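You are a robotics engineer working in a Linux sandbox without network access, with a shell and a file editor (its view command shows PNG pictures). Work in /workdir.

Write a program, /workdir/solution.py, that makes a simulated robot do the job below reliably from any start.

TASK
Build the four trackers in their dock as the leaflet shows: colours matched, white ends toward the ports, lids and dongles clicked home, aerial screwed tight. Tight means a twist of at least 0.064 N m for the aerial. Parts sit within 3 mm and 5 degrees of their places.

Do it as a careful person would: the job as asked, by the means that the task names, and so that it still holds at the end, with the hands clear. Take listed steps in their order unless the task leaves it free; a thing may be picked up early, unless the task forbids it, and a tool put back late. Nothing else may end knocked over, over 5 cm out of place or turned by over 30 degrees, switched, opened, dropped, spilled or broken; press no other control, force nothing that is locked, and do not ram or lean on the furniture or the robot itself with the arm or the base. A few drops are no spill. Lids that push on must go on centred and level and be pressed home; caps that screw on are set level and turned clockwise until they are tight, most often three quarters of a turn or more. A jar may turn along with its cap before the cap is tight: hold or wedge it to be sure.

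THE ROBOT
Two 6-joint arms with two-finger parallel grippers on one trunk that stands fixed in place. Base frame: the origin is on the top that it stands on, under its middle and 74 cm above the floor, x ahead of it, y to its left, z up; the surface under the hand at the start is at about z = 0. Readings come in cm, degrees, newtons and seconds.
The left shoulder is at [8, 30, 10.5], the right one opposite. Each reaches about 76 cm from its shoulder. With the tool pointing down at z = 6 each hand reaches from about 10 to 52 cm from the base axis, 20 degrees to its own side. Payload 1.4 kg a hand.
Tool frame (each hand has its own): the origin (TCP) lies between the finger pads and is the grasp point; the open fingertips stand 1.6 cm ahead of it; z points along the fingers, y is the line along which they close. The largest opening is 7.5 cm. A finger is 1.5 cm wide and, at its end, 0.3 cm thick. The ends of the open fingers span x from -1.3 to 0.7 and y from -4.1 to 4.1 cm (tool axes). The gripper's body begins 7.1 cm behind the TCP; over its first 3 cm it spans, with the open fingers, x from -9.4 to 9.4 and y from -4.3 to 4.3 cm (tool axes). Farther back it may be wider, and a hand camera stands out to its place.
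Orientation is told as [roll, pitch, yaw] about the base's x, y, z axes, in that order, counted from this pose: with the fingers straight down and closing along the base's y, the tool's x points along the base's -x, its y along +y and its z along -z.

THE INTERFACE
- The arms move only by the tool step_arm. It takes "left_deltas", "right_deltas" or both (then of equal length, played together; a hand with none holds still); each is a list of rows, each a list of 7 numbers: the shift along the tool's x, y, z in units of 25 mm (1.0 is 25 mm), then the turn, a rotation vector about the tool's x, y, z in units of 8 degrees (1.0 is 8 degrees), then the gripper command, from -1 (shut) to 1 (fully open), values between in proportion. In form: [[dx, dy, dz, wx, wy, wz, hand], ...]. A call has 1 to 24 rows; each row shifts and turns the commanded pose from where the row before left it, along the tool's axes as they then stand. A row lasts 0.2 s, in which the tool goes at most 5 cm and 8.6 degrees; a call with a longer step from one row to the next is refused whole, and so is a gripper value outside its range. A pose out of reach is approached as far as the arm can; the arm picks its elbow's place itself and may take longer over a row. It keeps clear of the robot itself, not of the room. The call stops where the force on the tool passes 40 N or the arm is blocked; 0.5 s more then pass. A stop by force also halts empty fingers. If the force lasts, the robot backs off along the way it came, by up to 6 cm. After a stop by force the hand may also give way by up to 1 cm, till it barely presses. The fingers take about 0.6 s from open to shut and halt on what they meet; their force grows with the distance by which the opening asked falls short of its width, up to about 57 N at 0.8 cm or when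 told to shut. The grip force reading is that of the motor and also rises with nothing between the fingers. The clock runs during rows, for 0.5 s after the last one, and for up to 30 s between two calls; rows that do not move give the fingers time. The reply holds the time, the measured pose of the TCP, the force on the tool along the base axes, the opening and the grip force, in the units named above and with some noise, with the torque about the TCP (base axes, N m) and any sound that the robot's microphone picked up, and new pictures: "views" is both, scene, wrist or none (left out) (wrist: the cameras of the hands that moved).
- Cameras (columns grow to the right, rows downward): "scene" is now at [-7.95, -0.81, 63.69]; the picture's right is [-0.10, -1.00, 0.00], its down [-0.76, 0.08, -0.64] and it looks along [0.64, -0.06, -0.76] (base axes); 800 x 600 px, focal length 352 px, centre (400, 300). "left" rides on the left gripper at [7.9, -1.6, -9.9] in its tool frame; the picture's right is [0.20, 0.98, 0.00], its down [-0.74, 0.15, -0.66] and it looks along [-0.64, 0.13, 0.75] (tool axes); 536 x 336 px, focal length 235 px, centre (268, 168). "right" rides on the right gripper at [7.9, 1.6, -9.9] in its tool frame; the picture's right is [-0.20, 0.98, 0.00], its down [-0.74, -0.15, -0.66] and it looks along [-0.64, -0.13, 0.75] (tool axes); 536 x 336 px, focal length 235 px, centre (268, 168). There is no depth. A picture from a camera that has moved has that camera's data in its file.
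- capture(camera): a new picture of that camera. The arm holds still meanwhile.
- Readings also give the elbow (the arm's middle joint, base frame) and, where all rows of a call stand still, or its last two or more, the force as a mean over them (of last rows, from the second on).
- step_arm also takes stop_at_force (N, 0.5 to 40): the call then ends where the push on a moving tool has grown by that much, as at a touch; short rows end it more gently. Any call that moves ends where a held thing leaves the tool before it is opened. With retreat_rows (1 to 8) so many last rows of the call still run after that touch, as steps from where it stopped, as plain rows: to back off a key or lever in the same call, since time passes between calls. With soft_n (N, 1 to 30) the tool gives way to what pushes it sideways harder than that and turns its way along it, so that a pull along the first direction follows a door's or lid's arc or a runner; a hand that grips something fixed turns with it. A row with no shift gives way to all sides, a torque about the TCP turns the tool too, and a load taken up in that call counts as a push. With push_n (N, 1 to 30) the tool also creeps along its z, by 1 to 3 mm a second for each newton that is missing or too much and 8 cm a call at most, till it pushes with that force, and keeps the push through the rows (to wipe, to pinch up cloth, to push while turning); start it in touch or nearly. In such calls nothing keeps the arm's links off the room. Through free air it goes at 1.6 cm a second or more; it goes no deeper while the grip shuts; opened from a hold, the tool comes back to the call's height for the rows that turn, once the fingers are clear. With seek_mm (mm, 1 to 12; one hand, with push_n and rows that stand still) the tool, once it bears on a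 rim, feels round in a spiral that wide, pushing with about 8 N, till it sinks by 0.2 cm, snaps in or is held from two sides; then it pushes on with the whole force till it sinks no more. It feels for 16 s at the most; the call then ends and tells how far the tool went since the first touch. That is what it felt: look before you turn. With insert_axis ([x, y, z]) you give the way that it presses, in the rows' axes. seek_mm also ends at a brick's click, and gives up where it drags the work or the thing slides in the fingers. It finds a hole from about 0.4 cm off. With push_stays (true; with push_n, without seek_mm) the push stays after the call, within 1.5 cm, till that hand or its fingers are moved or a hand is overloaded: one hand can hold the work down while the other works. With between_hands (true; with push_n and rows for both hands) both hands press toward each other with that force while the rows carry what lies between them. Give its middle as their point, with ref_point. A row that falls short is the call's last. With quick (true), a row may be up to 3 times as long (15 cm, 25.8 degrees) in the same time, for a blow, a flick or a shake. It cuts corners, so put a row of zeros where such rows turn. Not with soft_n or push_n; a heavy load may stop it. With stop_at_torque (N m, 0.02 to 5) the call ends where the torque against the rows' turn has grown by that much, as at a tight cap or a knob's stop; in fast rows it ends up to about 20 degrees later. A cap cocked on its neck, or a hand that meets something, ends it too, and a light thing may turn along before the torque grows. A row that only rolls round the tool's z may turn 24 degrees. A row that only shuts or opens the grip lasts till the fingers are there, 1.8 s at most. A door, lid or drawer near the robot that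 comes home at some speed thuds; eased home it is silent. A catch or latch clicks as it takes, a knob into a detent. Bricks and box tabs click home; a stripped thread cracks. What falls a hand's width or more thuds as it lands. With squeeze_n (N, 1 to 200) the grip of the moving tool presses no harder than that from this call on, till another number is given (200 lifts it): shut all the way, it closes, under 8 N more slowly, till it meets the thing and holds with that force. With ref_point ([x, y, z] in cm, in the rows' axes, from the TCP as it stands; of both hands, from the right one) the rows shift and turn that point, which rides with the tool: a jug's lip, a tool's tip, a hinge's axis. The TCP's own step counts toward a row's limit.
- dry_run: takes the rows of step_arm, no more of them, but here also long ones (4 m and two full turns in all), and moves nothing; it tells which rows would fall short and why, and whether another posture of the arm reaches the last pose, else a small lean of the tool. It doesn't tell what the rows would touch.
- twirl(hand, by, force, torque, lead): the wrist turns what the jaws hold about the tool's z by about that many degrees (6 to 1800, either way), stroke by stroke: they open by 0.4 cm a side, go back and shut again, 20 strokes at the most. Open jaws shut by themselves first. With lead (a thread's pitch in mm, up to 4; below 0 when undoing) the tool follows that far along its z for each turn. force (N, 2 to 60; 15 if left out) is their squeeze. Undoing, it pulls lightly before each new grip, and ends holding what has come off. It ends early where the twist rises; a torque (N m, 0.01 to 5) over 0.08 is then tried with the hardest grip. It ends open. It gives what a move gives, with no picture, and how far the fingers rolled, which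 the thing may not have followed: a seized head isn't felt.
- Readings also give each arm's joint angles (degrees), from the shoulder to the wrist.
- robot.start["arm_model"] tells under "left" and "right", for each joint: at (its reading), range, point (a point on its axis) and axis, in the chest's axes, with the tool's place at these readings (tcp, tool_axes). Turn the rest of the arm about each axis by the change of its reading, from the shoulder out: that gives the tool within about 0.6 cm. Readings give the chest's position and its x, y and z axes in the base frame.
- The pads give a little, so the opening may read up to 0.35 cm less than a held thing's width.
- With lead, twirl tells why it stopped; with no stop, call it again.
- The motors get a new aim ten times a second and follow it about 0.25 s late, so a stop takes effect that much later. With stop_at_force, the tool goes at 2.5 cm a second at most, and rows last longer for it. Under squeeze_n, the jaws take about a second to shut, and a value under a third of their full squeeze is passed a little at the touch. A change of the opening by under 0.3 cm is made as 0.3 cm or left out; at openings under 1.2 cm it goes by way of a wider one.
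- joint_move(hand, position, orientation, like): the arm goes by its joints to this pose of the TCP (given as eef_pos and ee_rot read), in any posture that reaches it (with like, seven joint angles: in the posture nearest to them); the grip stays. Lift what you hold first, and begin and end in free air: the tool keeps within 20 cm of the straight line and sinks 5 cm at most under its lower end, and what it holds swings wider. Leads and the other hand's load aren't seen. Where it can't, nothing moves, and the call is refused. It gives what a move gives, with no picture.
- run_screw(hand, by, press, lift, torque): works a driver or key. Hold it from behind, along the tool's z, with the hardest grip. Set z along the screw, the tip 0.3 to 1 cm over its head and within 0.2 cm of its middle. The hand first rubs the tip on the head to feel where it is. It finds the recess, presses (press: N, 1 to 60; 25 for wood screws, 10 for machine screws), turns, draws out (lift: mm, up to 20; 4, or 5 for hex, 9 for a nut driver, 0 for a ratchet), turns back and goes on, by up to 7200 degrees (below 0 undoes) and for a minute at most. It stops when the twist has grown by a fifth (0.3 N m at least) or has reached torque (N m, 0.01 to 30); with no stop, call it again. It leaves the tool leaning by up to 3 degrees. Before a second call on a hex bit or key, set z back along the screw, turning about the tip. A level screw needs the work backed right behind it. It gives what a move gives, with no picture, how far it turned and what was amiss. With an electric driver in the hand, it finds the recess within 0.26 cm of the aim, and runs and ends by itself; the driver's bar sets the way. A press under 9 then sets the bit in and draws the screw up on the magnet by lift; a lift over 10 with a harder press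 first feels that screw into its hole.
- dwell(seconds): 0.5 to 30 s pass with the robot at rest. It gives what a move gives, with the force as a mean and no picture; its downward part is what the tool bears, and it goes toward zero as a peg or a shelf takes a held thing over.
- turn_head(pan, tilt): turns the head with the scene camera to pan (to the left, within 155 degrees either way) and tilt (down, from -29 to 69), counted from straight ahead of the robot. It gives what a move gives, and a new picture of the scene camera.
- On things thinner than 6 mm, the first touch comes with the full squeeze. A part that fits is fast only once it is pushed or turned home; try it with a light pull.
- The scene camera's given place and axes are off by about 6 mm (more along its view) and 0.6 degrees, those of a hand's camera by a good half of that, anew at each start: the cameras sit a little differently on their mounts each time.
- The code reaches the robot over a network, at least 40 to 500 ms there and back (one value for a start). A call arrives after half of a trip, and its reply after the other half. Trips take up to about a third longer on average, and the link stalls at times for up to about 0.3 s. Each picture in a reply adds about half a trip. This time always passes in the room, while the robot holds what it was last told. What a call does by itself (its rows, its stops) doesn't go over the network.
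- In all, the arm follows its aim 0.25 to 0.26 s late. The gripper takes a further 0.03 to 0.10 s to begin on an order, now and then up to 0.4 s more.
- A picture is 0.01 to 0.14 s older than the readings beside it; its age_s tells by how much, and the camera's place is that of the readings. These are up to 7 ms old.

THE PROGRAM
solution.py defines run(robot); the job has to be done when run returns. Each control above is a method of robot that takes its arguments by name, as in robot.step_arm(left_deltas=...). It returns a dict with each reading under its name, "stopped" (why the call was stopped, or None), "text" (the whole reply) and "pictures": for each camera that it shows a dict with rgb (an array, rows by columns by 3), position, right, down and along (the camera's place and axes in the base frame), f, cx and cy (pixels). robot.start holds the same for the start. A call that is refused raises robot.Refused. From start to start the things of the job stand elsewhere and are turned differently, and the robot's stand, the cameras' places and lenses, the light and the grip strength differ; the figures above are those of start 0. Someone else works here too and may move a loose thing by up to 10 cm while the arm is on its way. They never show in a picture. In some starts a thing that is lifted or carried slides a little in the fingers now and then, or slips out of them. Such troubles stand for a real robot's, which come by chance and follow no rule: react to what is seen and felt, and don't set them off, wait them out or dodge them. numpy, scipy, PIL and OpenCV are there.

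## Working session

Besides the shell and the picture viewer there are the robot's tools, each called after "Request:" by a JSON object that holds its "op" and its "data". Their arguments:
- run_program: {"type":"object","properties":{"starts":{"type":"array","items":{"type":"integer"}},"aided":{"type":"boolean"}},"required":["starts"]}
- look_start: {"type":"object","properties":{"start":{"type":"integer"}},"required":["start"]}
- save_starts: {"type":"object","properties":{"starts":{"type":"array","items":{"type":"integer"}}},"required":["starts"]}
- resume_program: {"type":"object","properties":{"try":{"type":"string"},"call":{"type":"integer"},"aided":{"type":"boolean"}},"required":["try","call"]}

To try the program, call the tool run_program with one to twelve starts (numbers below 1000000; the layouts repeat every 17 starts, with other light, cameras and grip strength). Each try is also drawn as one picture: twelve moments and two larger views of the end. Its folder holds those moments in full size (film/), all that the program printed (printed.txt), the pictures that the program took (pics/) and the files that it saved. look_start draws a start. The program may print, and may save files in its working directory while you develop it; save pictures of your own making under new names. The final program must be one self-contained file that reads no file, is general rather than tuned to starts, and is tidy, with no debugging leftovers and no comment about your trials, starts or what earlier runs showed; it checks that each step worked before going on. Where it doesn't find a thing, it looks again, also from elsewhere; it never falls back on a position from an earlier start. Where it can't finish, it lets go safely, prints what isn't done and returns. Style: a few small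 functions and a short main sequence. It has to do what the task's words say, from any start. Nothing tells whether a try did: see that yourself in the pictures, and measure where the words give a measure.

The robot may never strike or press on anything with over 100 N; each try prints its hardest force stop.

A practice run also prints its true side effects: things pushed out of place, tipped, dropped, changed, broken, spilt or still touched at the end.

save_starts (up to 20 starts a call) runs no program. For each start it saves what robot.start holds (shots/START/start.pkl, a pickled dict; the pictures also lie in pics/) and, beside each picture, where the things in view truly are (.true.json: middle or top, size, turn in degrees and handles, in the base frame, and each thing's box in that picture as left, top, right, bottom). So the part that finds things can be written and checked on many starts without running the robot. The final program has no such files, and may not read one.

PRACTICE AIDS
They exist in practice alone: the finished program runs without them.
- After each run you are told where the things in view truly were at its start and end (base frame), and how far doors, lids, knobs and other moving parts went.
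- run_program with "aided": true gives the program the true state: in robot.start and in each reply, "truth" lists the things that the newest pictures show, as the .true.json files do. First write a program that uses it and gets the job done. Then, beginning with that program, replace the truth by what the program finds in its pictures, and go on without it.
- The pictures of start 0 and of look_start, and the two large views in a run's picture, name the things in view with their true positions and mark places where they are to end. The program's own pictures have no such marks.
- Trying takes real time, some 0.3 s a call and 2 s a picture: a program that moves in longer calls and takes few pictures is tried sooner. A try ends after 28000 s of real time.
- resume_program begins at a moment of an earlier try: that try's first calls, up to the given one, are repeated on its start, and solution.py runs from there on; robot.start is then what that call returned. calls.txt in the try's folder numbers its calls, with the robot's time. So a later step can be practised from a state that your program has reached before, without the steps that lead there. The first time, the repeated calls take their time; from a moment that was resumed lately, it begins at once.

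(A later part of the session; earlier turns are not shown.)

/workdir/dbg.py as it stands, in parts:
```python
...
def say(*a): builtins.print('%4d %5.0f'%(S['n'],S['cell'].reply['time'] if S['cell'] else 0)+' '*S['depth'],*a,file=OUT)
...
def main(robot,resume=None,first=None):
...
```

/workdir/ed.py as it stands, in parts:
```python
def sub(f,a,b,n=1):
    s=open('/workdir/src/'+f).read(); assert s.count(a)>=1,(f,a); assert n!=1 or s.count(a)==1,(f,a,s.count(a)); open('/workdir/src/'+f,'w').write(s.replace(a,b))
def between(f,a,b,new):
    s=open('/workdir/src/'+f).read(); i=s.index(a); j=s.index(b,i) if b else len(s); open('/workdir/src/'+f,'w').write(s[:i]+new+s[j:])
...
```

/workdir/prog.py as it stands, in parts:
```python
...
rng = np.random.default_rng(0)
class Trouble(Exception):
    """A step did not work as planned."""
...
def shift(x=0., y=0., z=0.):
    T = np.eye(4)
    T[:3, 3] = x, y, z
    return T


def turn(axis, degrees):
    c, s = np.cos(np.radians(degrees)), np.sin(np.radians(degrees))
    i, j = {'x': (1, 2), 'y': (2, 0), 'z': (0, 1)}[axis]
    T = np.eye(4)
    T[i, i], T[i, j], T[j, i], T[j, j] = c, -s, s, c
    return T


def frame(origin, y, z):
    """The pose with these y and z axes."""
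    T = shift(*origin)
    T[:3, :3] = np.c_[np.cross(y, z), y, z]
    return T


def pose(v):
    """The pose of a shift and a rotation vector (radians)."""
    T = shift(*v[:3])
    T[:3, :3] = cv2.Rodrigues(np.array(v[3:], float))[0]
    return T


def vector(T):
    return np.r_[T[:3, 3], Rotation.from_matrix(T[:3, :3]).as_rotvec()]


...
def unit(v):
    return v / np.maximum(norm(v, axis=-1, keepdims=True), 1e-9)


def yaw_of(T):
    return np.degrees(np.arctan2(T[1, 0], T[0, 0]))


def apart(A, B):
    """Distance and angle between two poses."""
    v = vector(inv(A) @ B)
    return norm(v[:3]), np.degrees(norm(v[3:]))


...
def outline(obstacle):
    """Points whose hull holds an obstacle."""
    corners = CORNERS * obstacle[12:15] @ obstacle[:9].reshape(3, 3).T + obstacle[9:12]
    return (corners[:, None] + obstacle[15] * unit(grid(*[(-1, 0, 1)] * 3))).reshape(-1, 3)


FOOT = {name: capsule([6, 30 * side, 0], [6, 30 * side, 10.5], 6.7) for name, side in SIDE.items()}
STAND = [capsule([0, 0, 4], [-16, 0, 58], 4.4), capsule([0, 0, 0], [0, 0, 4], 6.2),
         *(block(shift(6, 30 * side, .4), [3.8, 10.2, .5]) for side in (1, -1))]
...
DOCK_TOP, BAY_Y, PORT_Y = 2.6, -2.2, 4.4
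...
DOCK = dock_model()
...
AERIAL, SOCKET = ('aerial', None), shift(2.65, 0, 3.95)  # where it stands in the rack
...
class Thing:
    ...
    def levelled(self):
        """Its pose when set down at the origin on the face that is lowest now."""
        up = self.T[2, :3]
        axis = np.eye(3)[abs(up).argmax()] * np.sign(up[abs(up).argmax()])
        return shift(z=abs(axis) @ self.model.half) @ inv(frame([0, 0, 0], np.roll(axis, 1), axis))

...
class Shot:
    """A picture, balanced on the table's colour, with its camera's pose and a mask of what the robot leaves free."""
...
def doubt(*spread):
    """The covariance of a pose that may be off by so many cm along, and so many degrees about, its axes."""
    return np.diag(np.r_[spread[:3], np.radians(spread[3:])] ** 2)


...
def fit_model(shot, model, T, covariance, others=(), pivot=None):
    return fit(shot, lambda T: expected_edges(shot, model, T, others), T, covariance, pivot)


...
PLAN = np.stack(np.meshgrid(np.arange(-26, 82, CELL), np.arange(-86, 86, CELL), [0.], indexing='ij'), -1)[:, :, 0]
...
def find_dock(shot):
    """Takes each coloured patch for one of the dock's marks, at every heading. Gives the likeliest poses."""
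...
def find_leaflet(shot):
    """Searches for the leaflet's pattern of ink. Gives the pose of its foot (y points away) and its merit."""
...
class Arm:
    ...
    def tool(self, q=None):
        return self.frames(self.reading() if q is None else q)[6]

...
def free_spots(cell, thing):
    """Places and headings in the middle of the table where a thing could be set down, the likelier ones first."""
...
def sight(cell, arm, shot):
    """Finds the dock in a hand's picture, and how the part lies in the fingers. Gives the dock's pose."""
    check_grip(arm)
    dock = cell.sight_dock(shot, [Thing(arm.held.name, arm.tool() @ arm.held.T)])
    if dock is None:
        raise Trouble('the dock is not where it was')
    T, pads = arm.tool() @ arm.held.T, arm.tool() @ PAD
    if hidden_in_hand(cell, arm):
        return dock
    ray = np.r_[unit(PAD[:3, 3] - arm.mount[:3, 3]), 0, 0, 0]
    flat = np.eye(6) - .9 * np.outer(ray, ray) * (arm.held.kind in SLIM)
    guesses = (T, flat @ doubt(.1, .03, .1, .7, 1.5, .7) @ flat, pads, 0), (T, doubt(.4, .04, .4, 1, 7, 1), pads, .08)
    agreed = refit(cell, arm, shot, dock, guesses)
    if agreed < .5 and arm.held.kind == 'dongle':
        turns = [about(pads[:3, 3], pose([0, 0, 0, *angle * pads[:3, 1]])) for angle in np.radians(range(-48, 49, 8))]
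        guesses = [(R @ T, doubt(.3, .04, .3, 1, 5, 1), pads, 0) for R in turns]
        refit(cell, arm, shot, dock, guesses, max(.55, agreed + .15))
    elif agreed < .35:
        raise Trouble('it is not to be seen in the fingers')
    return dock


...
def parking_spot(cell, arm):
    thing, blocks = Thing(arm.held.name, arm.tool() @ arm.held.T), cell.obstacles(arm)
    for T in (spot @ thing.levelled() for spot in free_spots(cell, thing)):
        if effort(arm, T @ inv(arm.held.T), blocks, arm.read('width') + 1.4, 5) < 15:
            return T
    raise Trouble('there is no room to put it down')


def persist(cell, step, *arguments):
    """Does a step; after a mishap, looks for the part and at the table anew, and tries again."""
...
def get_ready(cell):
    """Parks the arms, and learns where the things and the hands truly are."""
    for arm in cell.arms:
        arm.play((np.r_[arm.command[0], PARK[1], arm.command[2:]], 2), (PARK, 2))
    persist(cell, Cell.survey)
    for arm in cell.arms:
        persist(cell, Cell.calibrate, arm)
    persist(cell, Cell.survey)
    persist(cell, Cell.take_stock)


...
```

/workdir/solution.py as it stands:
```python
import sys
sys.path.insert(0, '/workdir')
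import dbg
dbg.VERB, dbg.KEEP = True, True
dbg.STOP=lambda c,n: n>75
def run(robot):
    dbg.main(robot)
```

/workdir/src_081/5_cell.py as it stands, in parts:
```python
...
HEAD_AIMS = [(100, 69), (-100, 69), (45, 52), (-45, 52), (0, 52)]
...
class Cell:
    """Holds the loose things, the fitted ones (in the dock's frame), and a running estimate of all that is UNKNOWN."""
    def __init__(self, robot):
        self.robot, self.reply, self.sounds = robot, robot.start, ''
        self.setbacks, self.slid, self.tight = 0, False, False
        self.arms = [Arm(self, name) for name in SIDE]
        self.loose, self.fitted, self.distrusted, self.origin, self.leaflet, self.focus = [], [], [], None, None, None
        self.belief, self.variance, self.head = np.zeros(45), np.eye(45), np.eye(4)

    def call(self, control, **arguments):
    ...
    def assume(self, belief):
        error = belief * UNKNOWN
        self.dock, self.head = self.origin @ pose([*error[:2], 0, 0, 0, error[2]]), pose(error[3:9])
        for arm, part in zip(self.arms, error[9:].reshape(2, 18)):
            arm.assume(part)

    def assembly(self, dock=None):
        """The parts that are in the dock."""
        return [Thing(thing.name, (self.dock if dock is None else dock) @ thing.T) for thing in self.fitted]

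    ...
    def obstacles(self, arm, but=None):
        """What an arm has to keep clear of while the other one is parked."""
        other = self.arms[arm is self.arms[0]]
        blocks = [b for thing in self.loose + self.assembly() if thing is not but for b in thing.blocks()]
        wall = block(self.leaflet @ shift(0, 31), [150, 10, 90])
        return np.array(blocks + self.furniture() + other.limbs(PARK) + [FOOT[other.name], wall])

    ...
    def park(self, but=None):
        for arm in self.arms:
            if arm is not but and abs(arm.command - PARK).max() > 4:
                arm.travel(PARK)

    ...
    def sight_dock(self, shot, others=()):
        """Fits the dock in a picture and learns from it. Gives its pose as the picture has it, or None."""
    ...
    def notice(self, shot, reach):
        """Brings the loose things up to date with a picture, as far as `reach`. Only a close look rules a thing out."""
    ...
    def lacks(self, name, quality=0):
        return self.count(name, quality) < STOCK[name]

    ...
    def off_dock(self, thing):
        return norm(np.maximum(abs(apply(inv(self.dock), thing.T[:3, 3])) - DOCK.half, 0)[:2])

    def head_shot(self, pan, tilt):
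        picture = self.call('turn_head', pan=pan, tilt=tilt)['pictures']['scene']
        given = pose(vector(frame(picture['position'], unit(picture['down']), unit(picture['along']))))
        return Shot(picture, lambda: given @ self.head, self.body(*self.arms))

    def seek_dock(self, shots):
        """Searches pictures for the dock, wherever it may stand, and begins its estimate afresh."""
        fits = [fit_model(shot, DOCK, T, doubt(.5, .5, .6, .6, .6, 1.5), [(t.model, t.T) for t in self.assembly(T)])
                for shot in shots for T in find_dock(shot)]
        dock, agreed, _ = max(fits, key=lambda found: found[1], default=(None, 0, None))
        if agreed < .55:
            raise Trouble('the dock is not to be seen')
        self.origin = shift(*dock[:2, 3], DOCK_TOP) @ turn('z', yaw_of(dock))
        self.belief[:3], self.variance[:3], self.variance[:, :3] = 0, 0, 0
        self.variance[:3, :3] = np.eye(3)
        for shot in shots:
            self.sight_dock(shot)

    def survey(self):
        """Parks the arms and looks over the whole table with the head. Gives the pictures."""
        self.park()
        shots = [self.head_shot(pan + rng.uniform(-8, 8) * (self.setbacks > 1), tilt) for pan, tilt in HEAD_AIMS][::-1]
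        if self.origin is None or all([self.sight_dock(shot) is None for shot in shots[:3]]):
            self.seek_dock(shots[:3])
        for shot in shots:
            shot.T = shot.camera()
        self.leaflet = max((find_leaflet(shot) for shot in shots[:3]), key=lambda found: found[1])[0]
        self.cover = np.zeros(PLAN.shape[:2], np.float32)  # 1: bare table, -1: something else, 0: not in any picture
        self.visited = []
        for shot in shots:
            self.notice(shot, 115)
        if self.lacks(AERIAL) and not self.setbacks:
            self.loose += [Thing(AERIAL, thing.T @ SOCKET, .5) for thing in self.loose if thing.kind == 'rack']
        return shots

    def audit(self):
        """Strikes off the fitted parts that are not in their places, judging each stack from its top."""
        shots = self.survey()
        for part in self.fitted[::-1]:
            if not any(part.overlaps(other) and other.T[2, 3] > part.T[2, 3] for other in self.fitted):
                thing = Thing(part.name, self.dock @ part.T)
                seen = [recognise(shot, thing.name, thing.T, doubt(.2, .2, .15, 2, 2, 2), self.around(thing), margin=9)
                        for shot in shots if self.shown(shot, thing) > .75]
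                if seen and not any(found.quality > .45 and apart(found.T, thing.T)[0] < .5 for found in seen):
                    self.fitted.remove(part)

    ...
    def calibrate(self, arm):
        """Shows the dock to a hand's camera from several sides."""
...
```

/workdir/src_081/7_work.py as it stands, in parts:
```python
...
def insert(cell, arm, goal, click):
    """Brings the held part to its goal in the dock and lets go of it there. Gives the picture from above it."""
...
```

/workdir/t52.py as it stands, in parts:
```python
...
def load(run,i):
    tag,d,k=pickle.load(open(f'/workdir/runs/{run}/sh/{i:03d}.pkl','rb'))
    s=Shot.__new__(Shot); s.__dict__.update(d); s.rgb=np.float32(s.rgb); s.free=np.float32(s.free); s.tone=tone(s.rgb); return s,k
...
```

Request:
{"op": "run_program", "data": {"starts": [426,431], "aided": true}}

```text
start 426: the program ran to its end; ended at 379 s after 96 calls; force stops 0; side effects: none; picture: runs/084_start426/film.png
truly, at the start (base frame, cm): charging dock middle [22.2, -8.9, 1.8], turned 170.0 degrees; red tracker shell middle [54.4, 41.6, 1.0], turned -157.0 degrees; battery middle [34.2, 36.0, 0.8], turned -62.0 degrees; yellow tracker shell middle [19.8, 27.1, 1.0], turned -114.0 degrees; battery middle [20.9, 18.6, 0.8], turned -157.0 degrees; green tracker shell middle [12.2, 6.7, 1.0], turned 64.0 degrees; battery middle [26.2, 11.5, 0.8], turned 133.0 degrees; blue tracker shell middle [35.7, 5.6, 1.0], turned -55.0 degrees; battery middle [33.9, 27.1, 0.8], turned -3.0 degrees; tracker lid middle [44.8, -6.9, 0.7], turned 114.0 degrees; red dongle middle [45.7, -22.6, 0.6], turned 63.0 degrees; tracker lid middle [22.7, -29.9, 0.7], turned 110.0 degrees; yellow dongle middle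 [49.7, -34.8, 0.6], turned -80.0 degrees; tracker lid middle [43.4, -15.4, 0.7], turned -45.0 degrees; green dongle middle [47.4, -29.6, 0.6], turned -100.0 degrees; tracker lid middle [60.2, -29.1, 0.7], turned 122.0 degrees
truly, at the end (base frame, cm): charging dock middle [22.2, -8.9, 1.8], turned 170.0 degrees; red tracker shell middle [54.4, 41.6, 1.0], turned -157.0 degrees; battery middle [34.2, 36.0, 0.8], turned -62.0 degrees; yellow tracker shell middle [19.8, 27.1, 1.0], turned -114.0 degrees; battery middle [20.9, 18.6, 0.8], turned -157.0 degrees; green tracker shell middle [12.2, 6.7, 1.0], turned 64.0 degrees; battery middle [26.2, 11.5, 0.8], turned 133.0 degrees; blue tracker shell middle [35.7, 5.6, 1.0], turned -55.0 degrees; battery middle [33.9, 27.1, 0.8], turned -3.0 degrees; tracker lid middle [44.8, -6.9, 0.7], turned 114.0 degrees; red dongle middle [45.7, -22.6, 0.6], turned 63.0 degrees; tracker lid middle [22.7, -29.9, 0.7], turned 110.0 degrees; yellow dongle middle [49.7, -34.8, 0.6], turned -80.0 degrees; tracker lid middle [43.4, -15.4, 0.7], turned -45.0 degrees; green dongle middle [47.4, -29.6, 0.6], turned -100.0 degrees; tracker lid middle [60.2, -29.1, 0.7], turned 122.0 degrees
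31 Trying again: '>' not supported between instances of 'tuple' and 'int'.
38 Trying again: '>' not supported between instances of 'tuple' and 'int'.
45 Trying again: '>' not supported between instances of 'tuple' and 'int'.
52 Trying again: '>' not supported between instances of 'tuple' and 'int'.
59 Trying again: '>' not supported between instances of 'tuple' and 'int'.
66 Trying again: '>' not supported between instances of 'tuple' and 'int'.
73 Trying again: '>' not supported between instances of 'tuple' and 'int'.
80 Trying again: '>' not supported between instances of 'tuple' and 'int'.
87 Trying again: '>' not supported between instances of 'tuple' and 'int'.
94 Stopped, because '>' not supported between instances of 'tuple' and 'int'.
96 Not done: the aerial, red shell, yellow shell, green shell, blue shell, red battery, yellow battery, green battery, blue battery, red lid, yellow lid, green lid, blue lid, red dongle, yellow dongle, green dongle, blue dongle, tightening the aerial
calls 96 fitted 0 real 213s

start 431: the program ran to its end; ended at 344 s after 94 calls; force stops 0; side effects: none; picture: runs/084_start431/film.png
truly, at the start (base frame, cm): charging dock middle [32.5, -21.6, 1.8], turned -92.0 degrees; red tracker shell middle [19.3, -26.5, 1.0], turned 9.0 degrees; battery middle [21.4, -11.5, 0.8], turned 46.0 degrees; yellow tracker shell middle [30.8, 32.0, 1.0], turned -11.0 degrees; battery middle [16.8, 1.8, 0.8], turned -45.0 degrees; green tracker shell middle [48.2, 13.5, 1.0], turned -180.0 degrees; battery middle [31.9, 7.8, 0.8], turned -115.0 degrees; blue tracker shell middle [41.2, 1.6, 1.0], turned -102.0 degrees; battery middle [36.3, 15.8, 0.8], turned -67.0 degrees; tracker lid middle [33.9, -49.5,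 0.7], turned 10.0 degrees; red dongle middle [31.4, -40.4, 0.6], turned 136.0 degrees; tracker lid middle [17.8, -42.9, 0.7], turned 82.0 degrees; yellow dongle middle [47.2, -24.5, 0.6], turned 76.0 degrees; tracker lid middle [46.3, -13.9, 0.7], turned -38.0 degrees; green dongle middle [50.8, -48.8, 0.6], turned 97.0 degrees; tracker lid middle [43.1, -41.6, 0.7], turned -39.0 degrees
truly, at the end (base frame, cm): charging dock middle [32.5, -21.6, 1.8], turned -92.0 degrees; red tracker shell middle [19.3, -26.5, 1.0], turned 9.0 degrees; battery middle [21.4, -11.5, 0.8], turned 46.0 degrees; yellow tracker shell middle [30.8, 32.0, 1.0], turned -11.0 degrees; battery middle [16.8, 1.8, 0.8], turned -45.0 degrees; green tracker shell middle [48.2, 13.5, 1.0], turned -180.0 degrees; battery middle [31.9, 7.8, 0.8], turned -115.0 degrees; blue tracker shell middle [41.2, 1.6, 1.0], turned -102.0 degrees; battery middle [36.3, 15.8, 0.8], turned -67.0 degrees; tracker lid middle [33.9, -49.5, 0.7], turned 10.0 degrees; red dongle middle [31.4, -40.4, 0.6], turned 136.0 degrees; tracker lid middle [17.8, -42.9, 0.7], turned 82.0 degrees; yellow dongle middle [47.2, -24.5, 0.6], turned 76.0 degrees; tracker lid middle [46.3, -13.9, 0.7], turned -38.0 degrees; green dongle middle [50.8, -48.8, 0.6], turned 97.0 degrees; tracker lid middle [43.1, -41.6, 0.7], turned -39.0 degrees
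29 Trying again: '>' not supported between instances of 'tuple' and 'int'.
36 Trying again: '>' not supported between instances of 'tuple' and 'int'.
43 Trying again: '>' not supported between instances of 'tuple' and 'int'.
50 Trying again: '>' not supported between instances of 'tuple' and 'int'.
57 Trying again: '>' not supported between instances of 'tuple' and 'int'.
64 Trying again: '>' not supported between instances of 'tuple' and 'int'.
71 Trying again: '>' not supported between instances of 'tuple' and 'int'.
78 Trying again: '>' not supported between instances of 'tuple' and 'int'.
85 Trying again: '>' not supported between instances of 'tuple' and 'int'.
92 Stopped, because '>' not supported between instances of 'tuple' and 'int'.
94 Not done: the aerial, red shell, yellow shell, green shell, blue shell, red battery, yellow battery, green battery, blue battery, red lid, yellow lid, green lid, blue lid, red dongle, yellow dongle, green dongle, blue dongle, tightening the aerial
calls 94 fitted 0 real 208s
```

```bash
cd /workdir && sed -i "s/lambda c,n: n>75/lambda c,n: dbg.S['n']>75/" solution.py && cat solution.py && sed -n 52,65p dbg.py | cut -c1-260
```

```text
import sys
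sys.path.insert(0, '/workdir')
import dbg
dbg.VERB, dbg.KEEP = True, True
dbg.STOP=lambda c,n: dbg.S['n']>75
def run(robot):
    dbg.main(robot)
        if after: after(r,x,*a,**k)
        return r
    setattr(owner,name,g)
def a_call(r,x,c,control,**k):
    S['n']+=1; S['cell']=c
    if r.get('truth'): S['truth']=r['truth']
    t=[l for l in r['text'].split('\n') if not l.startswith(SKIP+('stops so far',))]
    if (t and control!='turn_head' and any('picture' not in l for l in t)) or r['stopped']: say('>',control,r['stopped'],t,{h:r[h+'_force'] for h in SIDE if h+'_deltas' in k})
wrap(Cell,'call',None,a_call)
def b_sd(c,shot,others=()): return c.belief.copy(),getattr(c,'dock',None)
def a_sd(r,x,c,shot,others=()):
    if r is None: say('dock not seen',overlay(shot,[(DOCK,c.dock)],'nodock')); keep('dock',shot,dock=c.dock)
    elif VERB: say('dock resid',err(c.dock,r),'step %.2f'%norm(c.belief-x[0]))
wrap(Cell,'sight_dock',b_sd,a_sd)
```

Request:
{"op": "run_program", "data": {"starts": [426,431], "aided": true}}

```text
start 426: the program ran to its end; ended at 386 s after 80 calls; force stops 0; side effects: none; picture: runs/085_start426/film.png
truly, at the start (base frame, cm): charging dock middle [22.2, -8.9, 1.8], turned 170.0 degrees; red tracker shell middle [54.4, 41.6, 1.0], turned -157.0 degrees; battery middle [34.2, 36.0, 0.8], turned -62.0 degrees; yellow tracker shell middle [19.8, 27.1, 1.0], turned -114.0 degrees; battery middle [20.9, 18.6, 0.8], turned -157.0 degrees; green tracker shell middle [12.2, 6.7, 1.0], turned 64.0 degrees; battery middle [26.2, 11.5, 0.8], turned 133.0 degrees; blue tracker shell middle [35.7, 5.6, 1.0], turned -55.0 degrees; battery middle [33.9, 27.1, 0.8], turned -3.0 degrees; tracker lid middle [44.8, -6.9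, 0.7], turned 114.0 degrees; red dongle middle [45.7, -22.6, 0.6], turned 63.0 degrees; tracker lid middle [22.7, -29.9, 0.7], turned 110.0 degrees; yellow dongle middle [49.7, -34.8, 0.6], turned -80.0 degrees; tracker lid middle [43.4, -15.4, 0.7], turned -45.0 degrees; green dongle middle [47.4, -29.6, 0.6], turned -100.0 degrees; tracker lid middle [60.2, -29.1, 0.7], turned 122.0 degrees
truly, at the end (base frame, cm): charging dock middle [22.2, -9.0, 1.8], turned 170.0 degrees; red tracker shell middle [54.4, 41.6, 1.0], turned -157.0 degrees; battery middle [34.2, 36.0, 0.8], turned -62.0 degrees; yellow tracker shell middle [19.8, 27.1, 1.0], turned -114.0 degrees; battery middle [20.9, 18.6, 0.8], turned -157.0 degrees; green tracker shell middle [12.2, 6.7, 1.0], turned 64.0 degrees; battery middle [26.2, 11.5, 0.8], turned 133.0 degrees; blue tracker shell middle [35.7, 5.6, 1.0], turned -55.0 degrees; battery middle [33.9, 27.1, 0.8], turned -3.0 degrees; tracker lid middle [44.8, -6.9, 0.7], turned 114.0 degrees; red dongle middle [45.7, -22.6, 0.6], turned 63.0 degrees; tracker lid middle [22.7, -29.9, 0.7], turned 110.0 degrees; yellow dongle middle [49.7, -34.8, 0.6], turned -80.0 degrees; tracker lid middle [43.4, -15.4, 0.7], turned -45.0 degrees; green dongle middle [47.4, -29.6, 0.6], turned -100.0 degrees; tracker lid middle [60.2, -29.1, 0.7], turned 122.0 degrees
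calls 80 fitted 1 real 159s

start 431: the program ran to its end; ended at 370 s after 87 calls; force stops 0; side effects: none; picture: runs/085_start431/film.png
truly, at the start (base frame, cm): charging dock middle [32.5, -21.6, 1.8], turned -92.0 degrees; red tracker shell middle [19.3, -26.5, 1.0], turned 9.0 degrees; battery middle [21.4, -11.5, 0.8], turned 46.0 degrees; yellow tracker shell middle [30.8, 32.0, 1.0], turned -11.0 degrees; battery middle [16.8, 1.8, 0.8], turned -45.0 degrees; green tracker shell middle [48.2, 13.5, 1.0], turned -180.0 degrees; battery middle [31.9, 7.8, 0.8], turned -115.0 degrees; blue tracker shell middle [41.2, 1.6, 1.0], turned -102.0 degrees; battery middle [36.3, 15.8, 0.8], turned -67.0 degrees; tracker lid middle [33.9, -49.5, 0.7], turned 10.0 degrees; red dongle middle [31.4, -40.4, 0.6], turned 136.0 degrees; tracker lid middle [17.8, -42.9, 0.7], turned 82.0 degrees; yellow dongle middle [47.2, -24.5, 0.6], turned 76.0 degrees; tracker lid middle [46.3, -13.9, 0.7], turned -38.0 degrees; green dongle middle [50.8, -48.8, 0.6], turned 97.0 degrees; tracker lid middle [43.1, -41.6, 0.7], turned -39.0 degrees
truly, at the end (base frame, cm): charging dock middle [32.5, -21.6, 1.8], turned -92.0 degrees; red tracker shell middle [19.3, -26.5, 1.0], turned 9.0 degrees; battery middle [21.4, -11.5, 0.8], turned 46.0 degrees; yellow tracker shell middle [30.8, 32.0, 1.0], turned -11.0 degrees; battery middle [16.8, 1.8, 0.8], turned -45.0 degrees; green tracker shell middle [48.2, 13.5, 1.0], turned -180.0 degrees; battery middle [31.9, 7.8, 0.8], turned -115.0 degrees; blue tracker shell middle [29.9, -32.0, 3.0], turned -92.0 degrees; battery middle [36.3, 15.8, 0.8], turned -67.0 degrees; tracker lid middle [33.9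, -49.5, 0.7], turned 10.0 degrees; red dongle middle [31.4, -40.4, 0.6], turned 136.0 degrees; tracker lid middle [17.8, -42.9, 0.7], turned 82.0 degrees; yellow dongle middle [47.2, -24.5, 0.6], turned 76.0 degrees; tracker lid middle [46.3, -13.9, 0.7], turned -38.0 degrees; green dongle middle [50.8, -48.8, 0.6], turned 97.0 degrees; tracker lid middle [43.1, -41.6, 0.7], turned -39.0 degrees
calls 87 fitted 2 real 167s
```

```bash
cd /workdir && export OMP_NUM_THREADS=1 && sed -n '/^def fit(/,/^def fit_model/p' prog.py && sed -n '/^def find_dock/,/^def find_leaflet/p' prog.py | head -40 && cat > t66.py <<'E'
from prog import *
import glob,json,sys
from PIL import Image
np.set_printoptions(precision=2,suppress=True,linewidth=200)
def pic(f):
    j=json.load(open(f[:-3]+'json')); j={k:np.array(v) if isinstance(v,list) else v for k,v in j.items()}; j['rgb']=np.array(Image.open(f).convert('RGB')); return j
def hshot(f):
    p=pic(f); given=pose(vector(frame(p['position'],unit(p['down']),unit(p['along']))))
    return Shot(p,lambda:given,[outline(b) for b in STAND+list(FOOT.values())])
def scenes(run): return sorted(glob.glob(f'runs/{run}/pics/*_scene.png'),key=lambda f:int(f.split('/')[-1].split('_')[0]))[1:]
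if __name__=='__main__':
  for run in sys.argv[1:]:
    fs=scenes(run); first=None
    for k in range(0,25,5):
        shots=[hshot(f) for f in fs[k:k+5]][::-1]
        fits=[fit_model(s,DOCK,T,doubt(.5,.5,.6,.6,.6,1.5)) for s in shots[:3] for T in find_dock(s)]
        D,a,_=max(fits,key=lambda f:f[1])
        if first is None: first=[fit_model(s,DOCK,D,doubt(.5,.5,.6,.6,.6,1.5))[0] for s in shots[:3]]
        old=[fit_model(s,DOCK,T,doubt(.25,.25,.15,.3,.3,.5),(),T) for s,T in zip(shots,first)]
        print(run,fs[k][-13:-10],'best',D[:3,3],'%.0f %.2f'%(yaw_of(D),a),'at old:',['%.2f/%.1f'%(o[1],apart(o[0],T)[0]) for o,T in zip(old,first)])
E
python3 t66.py 083_start426 083_start431
```

```text
def fit(shot, edges_at, T, covariance, pivot=None):
    """Fits a pose near T to the edges in a picture. The covariance is that of the pivot, a frame fixed to it.

    Gives the pose, the share of edges that agree, and the information about the pivot's pose.
    """
    prior = shift(*T[:3, 3]) if pivot is None else pivot
    pivot, offset, firmness = prior, inv(prior) @ T, inv(covariance)
    for reach in (0, 3.5, 2, 1.5):
        edges = edges_at(pivot @ offset)
        if len(edges[0]) < 6:
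            return T, 0., np.zeros((6, 6))
        if not reach:
            pivot = sweep(shot, edges, pivot, covariance)
            continue
        points, across = apply(inv(pivot), edges[0]), edges[1]
        target, found = find_edges(shot, shot.pixels(edges[0]), across, edges[2], reach)
        for scale in np.geomspace(reach / 2, max(.4, reach / 6), 5):
            to_camera = inv(shot.T) @ pivot
            p = apply(to_camera, points)
            miss = ((shot.pixels(apply(pivot, points)) - target) * across).sum(1)
            pull = np.c_[across, -(across * p[:, :2]).sum(1) / p[:, 2]] * shot.f / p[:, 2:] @ to_camera[:3, :3]
            J = np.c_[pull, np.cross(points, pull)]
            weight = found / (1 + (miss / scale) ** 2) ** 2 / (2 * scale) ** 2
            information = J.T * weight @ J
            gradient = J.T @ (weight * miss) + firmness @ vector(inv(prior) @ pivot)
            pivot = pivot @ pose(-np.linalg.solve(information + firmness, gradient))
    return pivot @ offset, np.sum(found & (abs(miss) < .8)) / max(len(miss), 14), information


def fit_model(shot, model, T, covariance, others=(), pivot=None):
def find_dock(shot):
    """Takes each coloured patch for one of the dock's marks, at every heading. Gives the likeliest poses."""
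    view = PlanView(shot, DOCK_TOP)
    marks = {colour: [(x, -5.9), (x - 1.425, PORT_Y), (x + 1.425, PORT_Y)] for colour, x in BAYS.items()}
    probes = [(p, HUES[colour]) for colour in BAYS
              for p in marks[colour] + [(BAYS[colour] + s, -5.9) for s in (-1.4, 1.4)]]
    probes += [(p, GREY) for p in product((-13.6, -7, 0, 7, 13.6), (-5.7, 2))]
    points, wanted = np.array([p for p, _ in probes]), tint(np.array([c for _, c in probes]))
    turns = np.array([turn('z', yaw)[:2, :2].T for yaw in np.arange(0, 360, 1.5)])
    found = []
    for colour in BAYS:
        for cells, mark in product(view.blobs(colour, .6, 8), marks[colour]):
            middle = PLAN[tuple(cells.T)].mean(0)[:2]
            seen = sample(view.tint, (((points - mark) @ turns + middle - PLAN[0, 0, :2]) / CELL)[..., ::-1])
            merit = np.exp(-(norm(seen - wanted, axis=2) / .4) ** 2).mean(1)
            T = shift(*middle, DOCK_TOP) @ turn('z', 1.5 * merit.argmax()) @ shift(*-np.array(mark))
            found.append((merit.max(), T))
    return [T for merit, T in sorted(found, key=lambda pair: -pair[0])[:6] if merit > .3]


def find_leaflet(shot):
083_start426 004 best [22.6  -8.89  4.41] 170 0.99 at old: ['0.98/0.0', '0.94/0.0', '0.99/0.0']
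083_start426 035 best [24.65 -6.84  4.54] 170 0.95 at old: ['0.02/0.1', '0.02/0.0', '0.02/0.0']
083_start426 071 best [24.64 -6.84  4.56] 170 0.94 at old: ['0.02/0.1', '0.02/0.0', '0.02/0.1']
083_start426 104 best [24.63 -6.84  4.56] 170 0.93 at old: ['0.02/0.1', '0.02/0.1', '0.02/0.1']
083_start426 134 best [24.72 -6.75  4.54] 170 0.94 at old: ['0.02/0.1', '0.02/0.0', '0.02/0.1']
083_start431 004 best [ 30.98 -22.37   1.89] -92 1.00 at old: ['0.99/0.0', '0.96/0.0', '1.00/0.0']
083_start431 039 best [ 31.76 -17.93   1.88] -92 0.99 at old: ['0.17/0.6', '0.18/0.7', '0.17/0.6']
083_start431 075 best [ 31.77 -17.95   1.87] -92 0.99 at old: ['0.17/0.6', '0.14/0.6', '0.17/0.6']
083_start431 109 best [ 31.7  -17.75   1.82] -92 1.00 at old: ['0.17/0.6', '0.13/0.7', '0.14/0.5']
083_start431 141 best [ 31.74 -17.87   1.84] -92 0.99 at old: ['0.13/0.6', '0.18/0.6', '0.16/0.6']
```

```bash
cd /workdir && grep -l "the dock is not where it was" runs/0[5-8]*/printed.txt; python3 - <<'E'
from ed import *
sub(C,"""        self.setbacks, self.slid, self.tight = 0, False, False
""","""        self.setbacks, self.calibrated, self.slid, self.tight = 0, False, False, False
""")
sub(C,"""        self.loose, self.fitted, self.distrusted, self.origin, self.leaflet, self.focus = [], [], [], None, None, None
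        self.belief, self.variance, self.head = np.zeros(45), np.eye(45), np.eye(4)
""","""        self.loose, self.fitted, self.distrusted, self.leaflet, self.focus = [], [], [], None, None
        self.origin = np.eye(4)
        self.forget()
""")
sub(C,"""    def assembly(self, dock=None):""","""    def forget(self):
        self.belief, self.variance, self.calibrated = np.zeros(45), np.eye(45), False
        self.assume(self.belief)

    def assembly(self, dock=None):""")
sub(C,"self.setbacks, self.calibrated, self.slid, self.tight = 0, False, False, False","self.setbacks, self.slid, self.tight = 0, False, False")
between(C,"    def seek_dock(self, shots):","    def audit(self):",'''    def seek_dock(self, shots):
        """Searches pictures for the dock, wherever it may stand. All that was learnt from its old place is dropped."""
        self.forget()
        for shot in shots:
            shot.T = shot.camera()
        fits = [fit_model(shot, DOCK, T, doubt(.5, .5, .6, .6, .6, 1.5), [(t.model, t.T) for t in self.assembly(T)])
                for shot in shots for T in find_dock(shot)]
        dock, agreed, _ = max(fits, key=lambda found: found[1], default=(None, 0, None))
        if agreed < .55:
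            raise Trouble('the dock is not to be seen')
        self.origin = shift(*dock[:2, 3], DOCK_TOP) @ turn('z', yaw_of(dock))
        for shot in shots:
            self.sight_dock(shot)

    def scan(self):
        """Parks the arms and looks over the whole table with the head. Gives the pictures."""
        self.park()
        shots = [self.head_shot(pan + rng.uniform(-8, 8) * (self.setbacks > 1), tilt) for pan, tilt in HEAD_AIMS][::-1]
        if not self.calibrated or all([self.sight_dock(shot) is None for shot in shots[:3]]):
            self.seek_dock(shots[:3])
        for shot in shots:
            shot.T = shot.camera()
        self.leaflet = max((find_leaflet(shot) for shot in shots[:3]), key=lambda found: found[1])[0]
        self.cover = np.zeros(PLAN.shape[:2], np.float32)  # 1: bare table, -1: something else, 0: not in any picture
        self.visited = []
        for shot in shots:
            self.notice(shot, 115)
        if self.lacks(AERIAL) and not self.setbacks:
            self.loose += [Thing(AERIAL, thing.T @ SOCKET, .5) for thing in self.loose if thing.kind == 'rack']
        return shots

    def survey(self):
        """Scans the table. If the dock is found anew, calibrates the hands on it and checks that it has stayed put."""
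        for _ in range(4):
            shots = self.scan()
            if self.calibrated:
                return shots
            for arm in self.arms:
                self.calibrate(arm)
            self.calibrated = True
        raise Trouble('the dock does not stay in one place')

''')
sub(W,"""    if dock is None:
        raise Trouble('the dock is not where it was')
""","""    if dock is None:
        cell.calibrated = False
        raise Trouble('the dock is not where it was')
""")
sub(W,"""    persist(cell, Cell.survey)
    for arm in cell.arms:
        persist(cell, Cell.calibrate, arm)
    persist(cell, Cell.survey)
""","""    persist(cell, Cell.survey)
""")
sub(W,"""    thing, blocks = Thing(arm.held.name, arm.tool() @ arm.held.T), cell.obstacles(arm)
    for T in (spot @ thing.levelled() for spot in free_spots(cell, thing)):
""","""    \"\"\"A pose on the table for the held part; well away from the dock if that may have been moved.\"\"\"
    thing, blocks = Thing(arm.held.name, arm.tool() @ arm.held.T), cell.obstacles(arm)
    risky = lambda T: not cell.calibrated and cell.off_dock(Thing(thing.name, T)) < 14
    for T in sorted((spot @ thing.levelled() for spot in free_spots(cell, thing)), key=risky):
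""")
E
cat ed.py; ./mk.sh; diff src_081/5_cell.py src/5_cell.py | head -90; grep -n "origin" prog.py dbg.py | cut -c1-160; sed -n 138,154p dbg.py | cut -c1-330
```

```text
runs/059_start247/printed.txt
runs/083_start426/printed.txt
runs/083_start431/printed.txt
def sub(f,a,b,n=1):
    s=open('/workdir/src/'+f).read(); assert s.count(a)>=1,(f,a); assert n!=1 or s.count(a)==1,(f,a,s.count(a)); open('/workdir/src/'+f,'w').write(s.replace(a,b))
def between(f,a,b,new):
    s=open('/workdir/src/'+f).read(); i=s.index(a); j=s.index(b,i) if b else len(s); open('/workdir/src/'+f,'w').write(s[:i]+new+s[j:])
G,TH,V,A,C,P,W='1_geometry.py','2_things.py','3_vision.py','4_arm.py','5_cell.py','6_plan.py','7_work.py'
19,20c19,21
<         self.loose, self.fitted, self.distrusted, self.origin, self.leaflet, self.focus = [], [], [], None, None, None
<         self.belief, self.variance, self.head = np.zeros(45), np.eye(45), np.eye(4)
---
>         self.loose, self.fitted, self.distrusted, self.leaflet, self.focus = [], [], [], None, None
>         self.origin = np.eye(4)
>         self.forget()
35a37,40
>     def forget(self):
>         self.belief, self.variance, self.calibrated = np.zeros(45), np.eye(45), False
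>         self.assume(self.belief)
> 
158c163,166
<         """Searches pictures for the dock, wherever it may stand, and begins its estimate afresh."""
---
>         """Searches pictures for the dock, wherever it may stand. All that was learnt from its old place is dropped."""
>         self.forget()
>         for shot in shots:
>             shot.T = shot.camera()
165,166d172
<         self.belief[:3], self.variance[:3], self.variance[:, :3] = 0, 0, 0
<         self.variance[:3, :3] = np.eye(3)
170c176
<     def survey(self):
---
>     def scan(self):
174c180
<         if self.origin is None or all([self.sight_dock(shot) is None for shot in shots[:3]]):
---
>         if not self.calibrated or all([self.sight_dock(shot) is None for shot in shots[:3]]):
185a192,202
> 
>     def survey(self):
>         """Scans the table. If the dock is found anew, calibrates the hands on it and checks that it has stayed put."""
>         for _ in range(4):
>             shots = self.scan()
>             if self.calibrated:
>                 return shots
>             for arm in self.arms:
>                 self.calibrate(arm)
>             self.calibrated = True
>         raise Trouble('the dock does not stay in one place')
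prog.py:37:def frame(origin, y, z):
prog.py:39:    T = shift(*origin)
prog.py:261:    """The dock's origin is the middle of its top."""
prog.py:272:    """A part's origin is the middle of its box; white ends are toward +y, a dongle's plug toward -z."""
prog.py:317:# The leaflet's board (origin: the middle of its foot; y runs up it): patches of ink and of blank paper.
prog.py:347:        """Its pose when set down at the origin on the face that is lowest now."""
prog.py:1118:        self.origin = np.eye(4)
prog.py:1131:        self.dock, self.head = self.origin @ pose([*error[:2], 0, 0, 0, error[2]]), pose(error[3:9])
prog.py:1270:        self.origin = shift(*dock[:2, 3], DOCK_TOP) @ turn('z', yaw_of(dock))
prog.py:2059:    cell.origin = shift(*max(0, gone - .9) * way) @ cell.origin
wrap(Arm,'play',None,a_play); wrap(Arm,'land',b_land,a_land)
wrap(Arm,'anchor',lambda a:say('anchor: tool off command',err(a.tool(a.command),a.tool()),'lean %.1f'%np.degrees(np.arccos(-a.tool()[2,2]))))
def state(c):
    d={k:v for k,v in c.__dict__.items() if k not in('robot','reply','arms','loose','fitted','focus','distrusted')}
    return d,[{k:v for k,v in a.__dict__.items() if k!='cell'} for a in c.arms],[[(t.name,t.T,t.quality,t.perched) for t in L] for L in(c.loose,c.fitted)],S['n']
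def b_install(c,name,place):
    say('=== install',name,place[0,3],'real %.0fs'%(time.time()-S['t0'])); os.makedirs('ck',exist_ok=True); pickle.dump(state(c),open('ck/%d.pkl'%S['n'],'wb'))
    if STOP and STOP(c,name): raise SystemExit
    key=(name,place[0,3])
    if key not in SAB['done'] and name[0] in SAB['kinds']: SAB['done'].add(key); SAB['todo']=int(SAB['rng'].random()<SAB['p'])
wrap(prog,'install',b_install)
def restore(robot,path):
    d,arms,(loose,fitted),S['n']=pickle.load(open(path,'rb')); c=Cell.__new__(Cell); c.__dict__.update(d,robot=robot,reply=robot.start,arms=[],loose=[Thing(*t[:3]) for t in loose],fitted=[Thing(*t[:3]) for t in fitted],focus=None,distrusted=[],visited=[],slid=d.get('slid',False))
    for t,u in zip(c.loose,loose): t.perched=len(u)>3 and u[3]
    for a in arms:
        x=Arm.__new__(Arm); x.__dict__.update(a,cell=c,balls=hand_balls(a['name'])); c.arms.append(x)
    S['cell']=c; return c
```

```bash
cd /workdir && sed -i "s/focus=None,distrusted=\[\],visited=\[\],slid=d.get('slid',False))/focus=None,distrusted=[],visited=[],slid=d.get('slid',False),calibrated=True)/" dbg.py && cat > inj_solution.py <<'E'
import sys
sys.path.insert(0, '/workdir')
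import dbg, prog, numpy as np
dbg.VERB, dbg.KEEP = True, True
R = np.random.default_rng()
state = {'views': 0, 'at': int(R.integers(1, 12)), 'miss': set()}
view_anew, sight, sight_dock = prog.Cell.view_anew, prog.sight, prog.Cell.sight_dock
def view(c, *a):
    state['views'] += 1
    if state['views'] == state['at']:
        way = R.uniform(1.5, 4.5) * prog.turn('z', R.uniform(0, 360))[:3, 0]
        c.origin = prog.shift(*way) @ c.origin; c.assume(c.belief); dbg.say('INJECT origin', way, 'at view', state['at'])
    return view_anew(c, *a)
def missing(c, arm, shot):
    n = len(c.fitted)
    if n in (7, 11, 16) and n not in state['miss']:
        state['miss'].add(n); dbg.say('INJECT miss', n)
        c.sight_dock = lambda *a: None
        try: return sight(c, arm, shot)
        finally: del c.sight_dock
    return sight(c, arm, shot)
prog.Cell.view_anew, prog.sight = view, missing
def run(robot):
    dbg.main(robot)
E
cp inj_solution.py solution.py; python3 -c "import solution"
```

```text
(no output)
```

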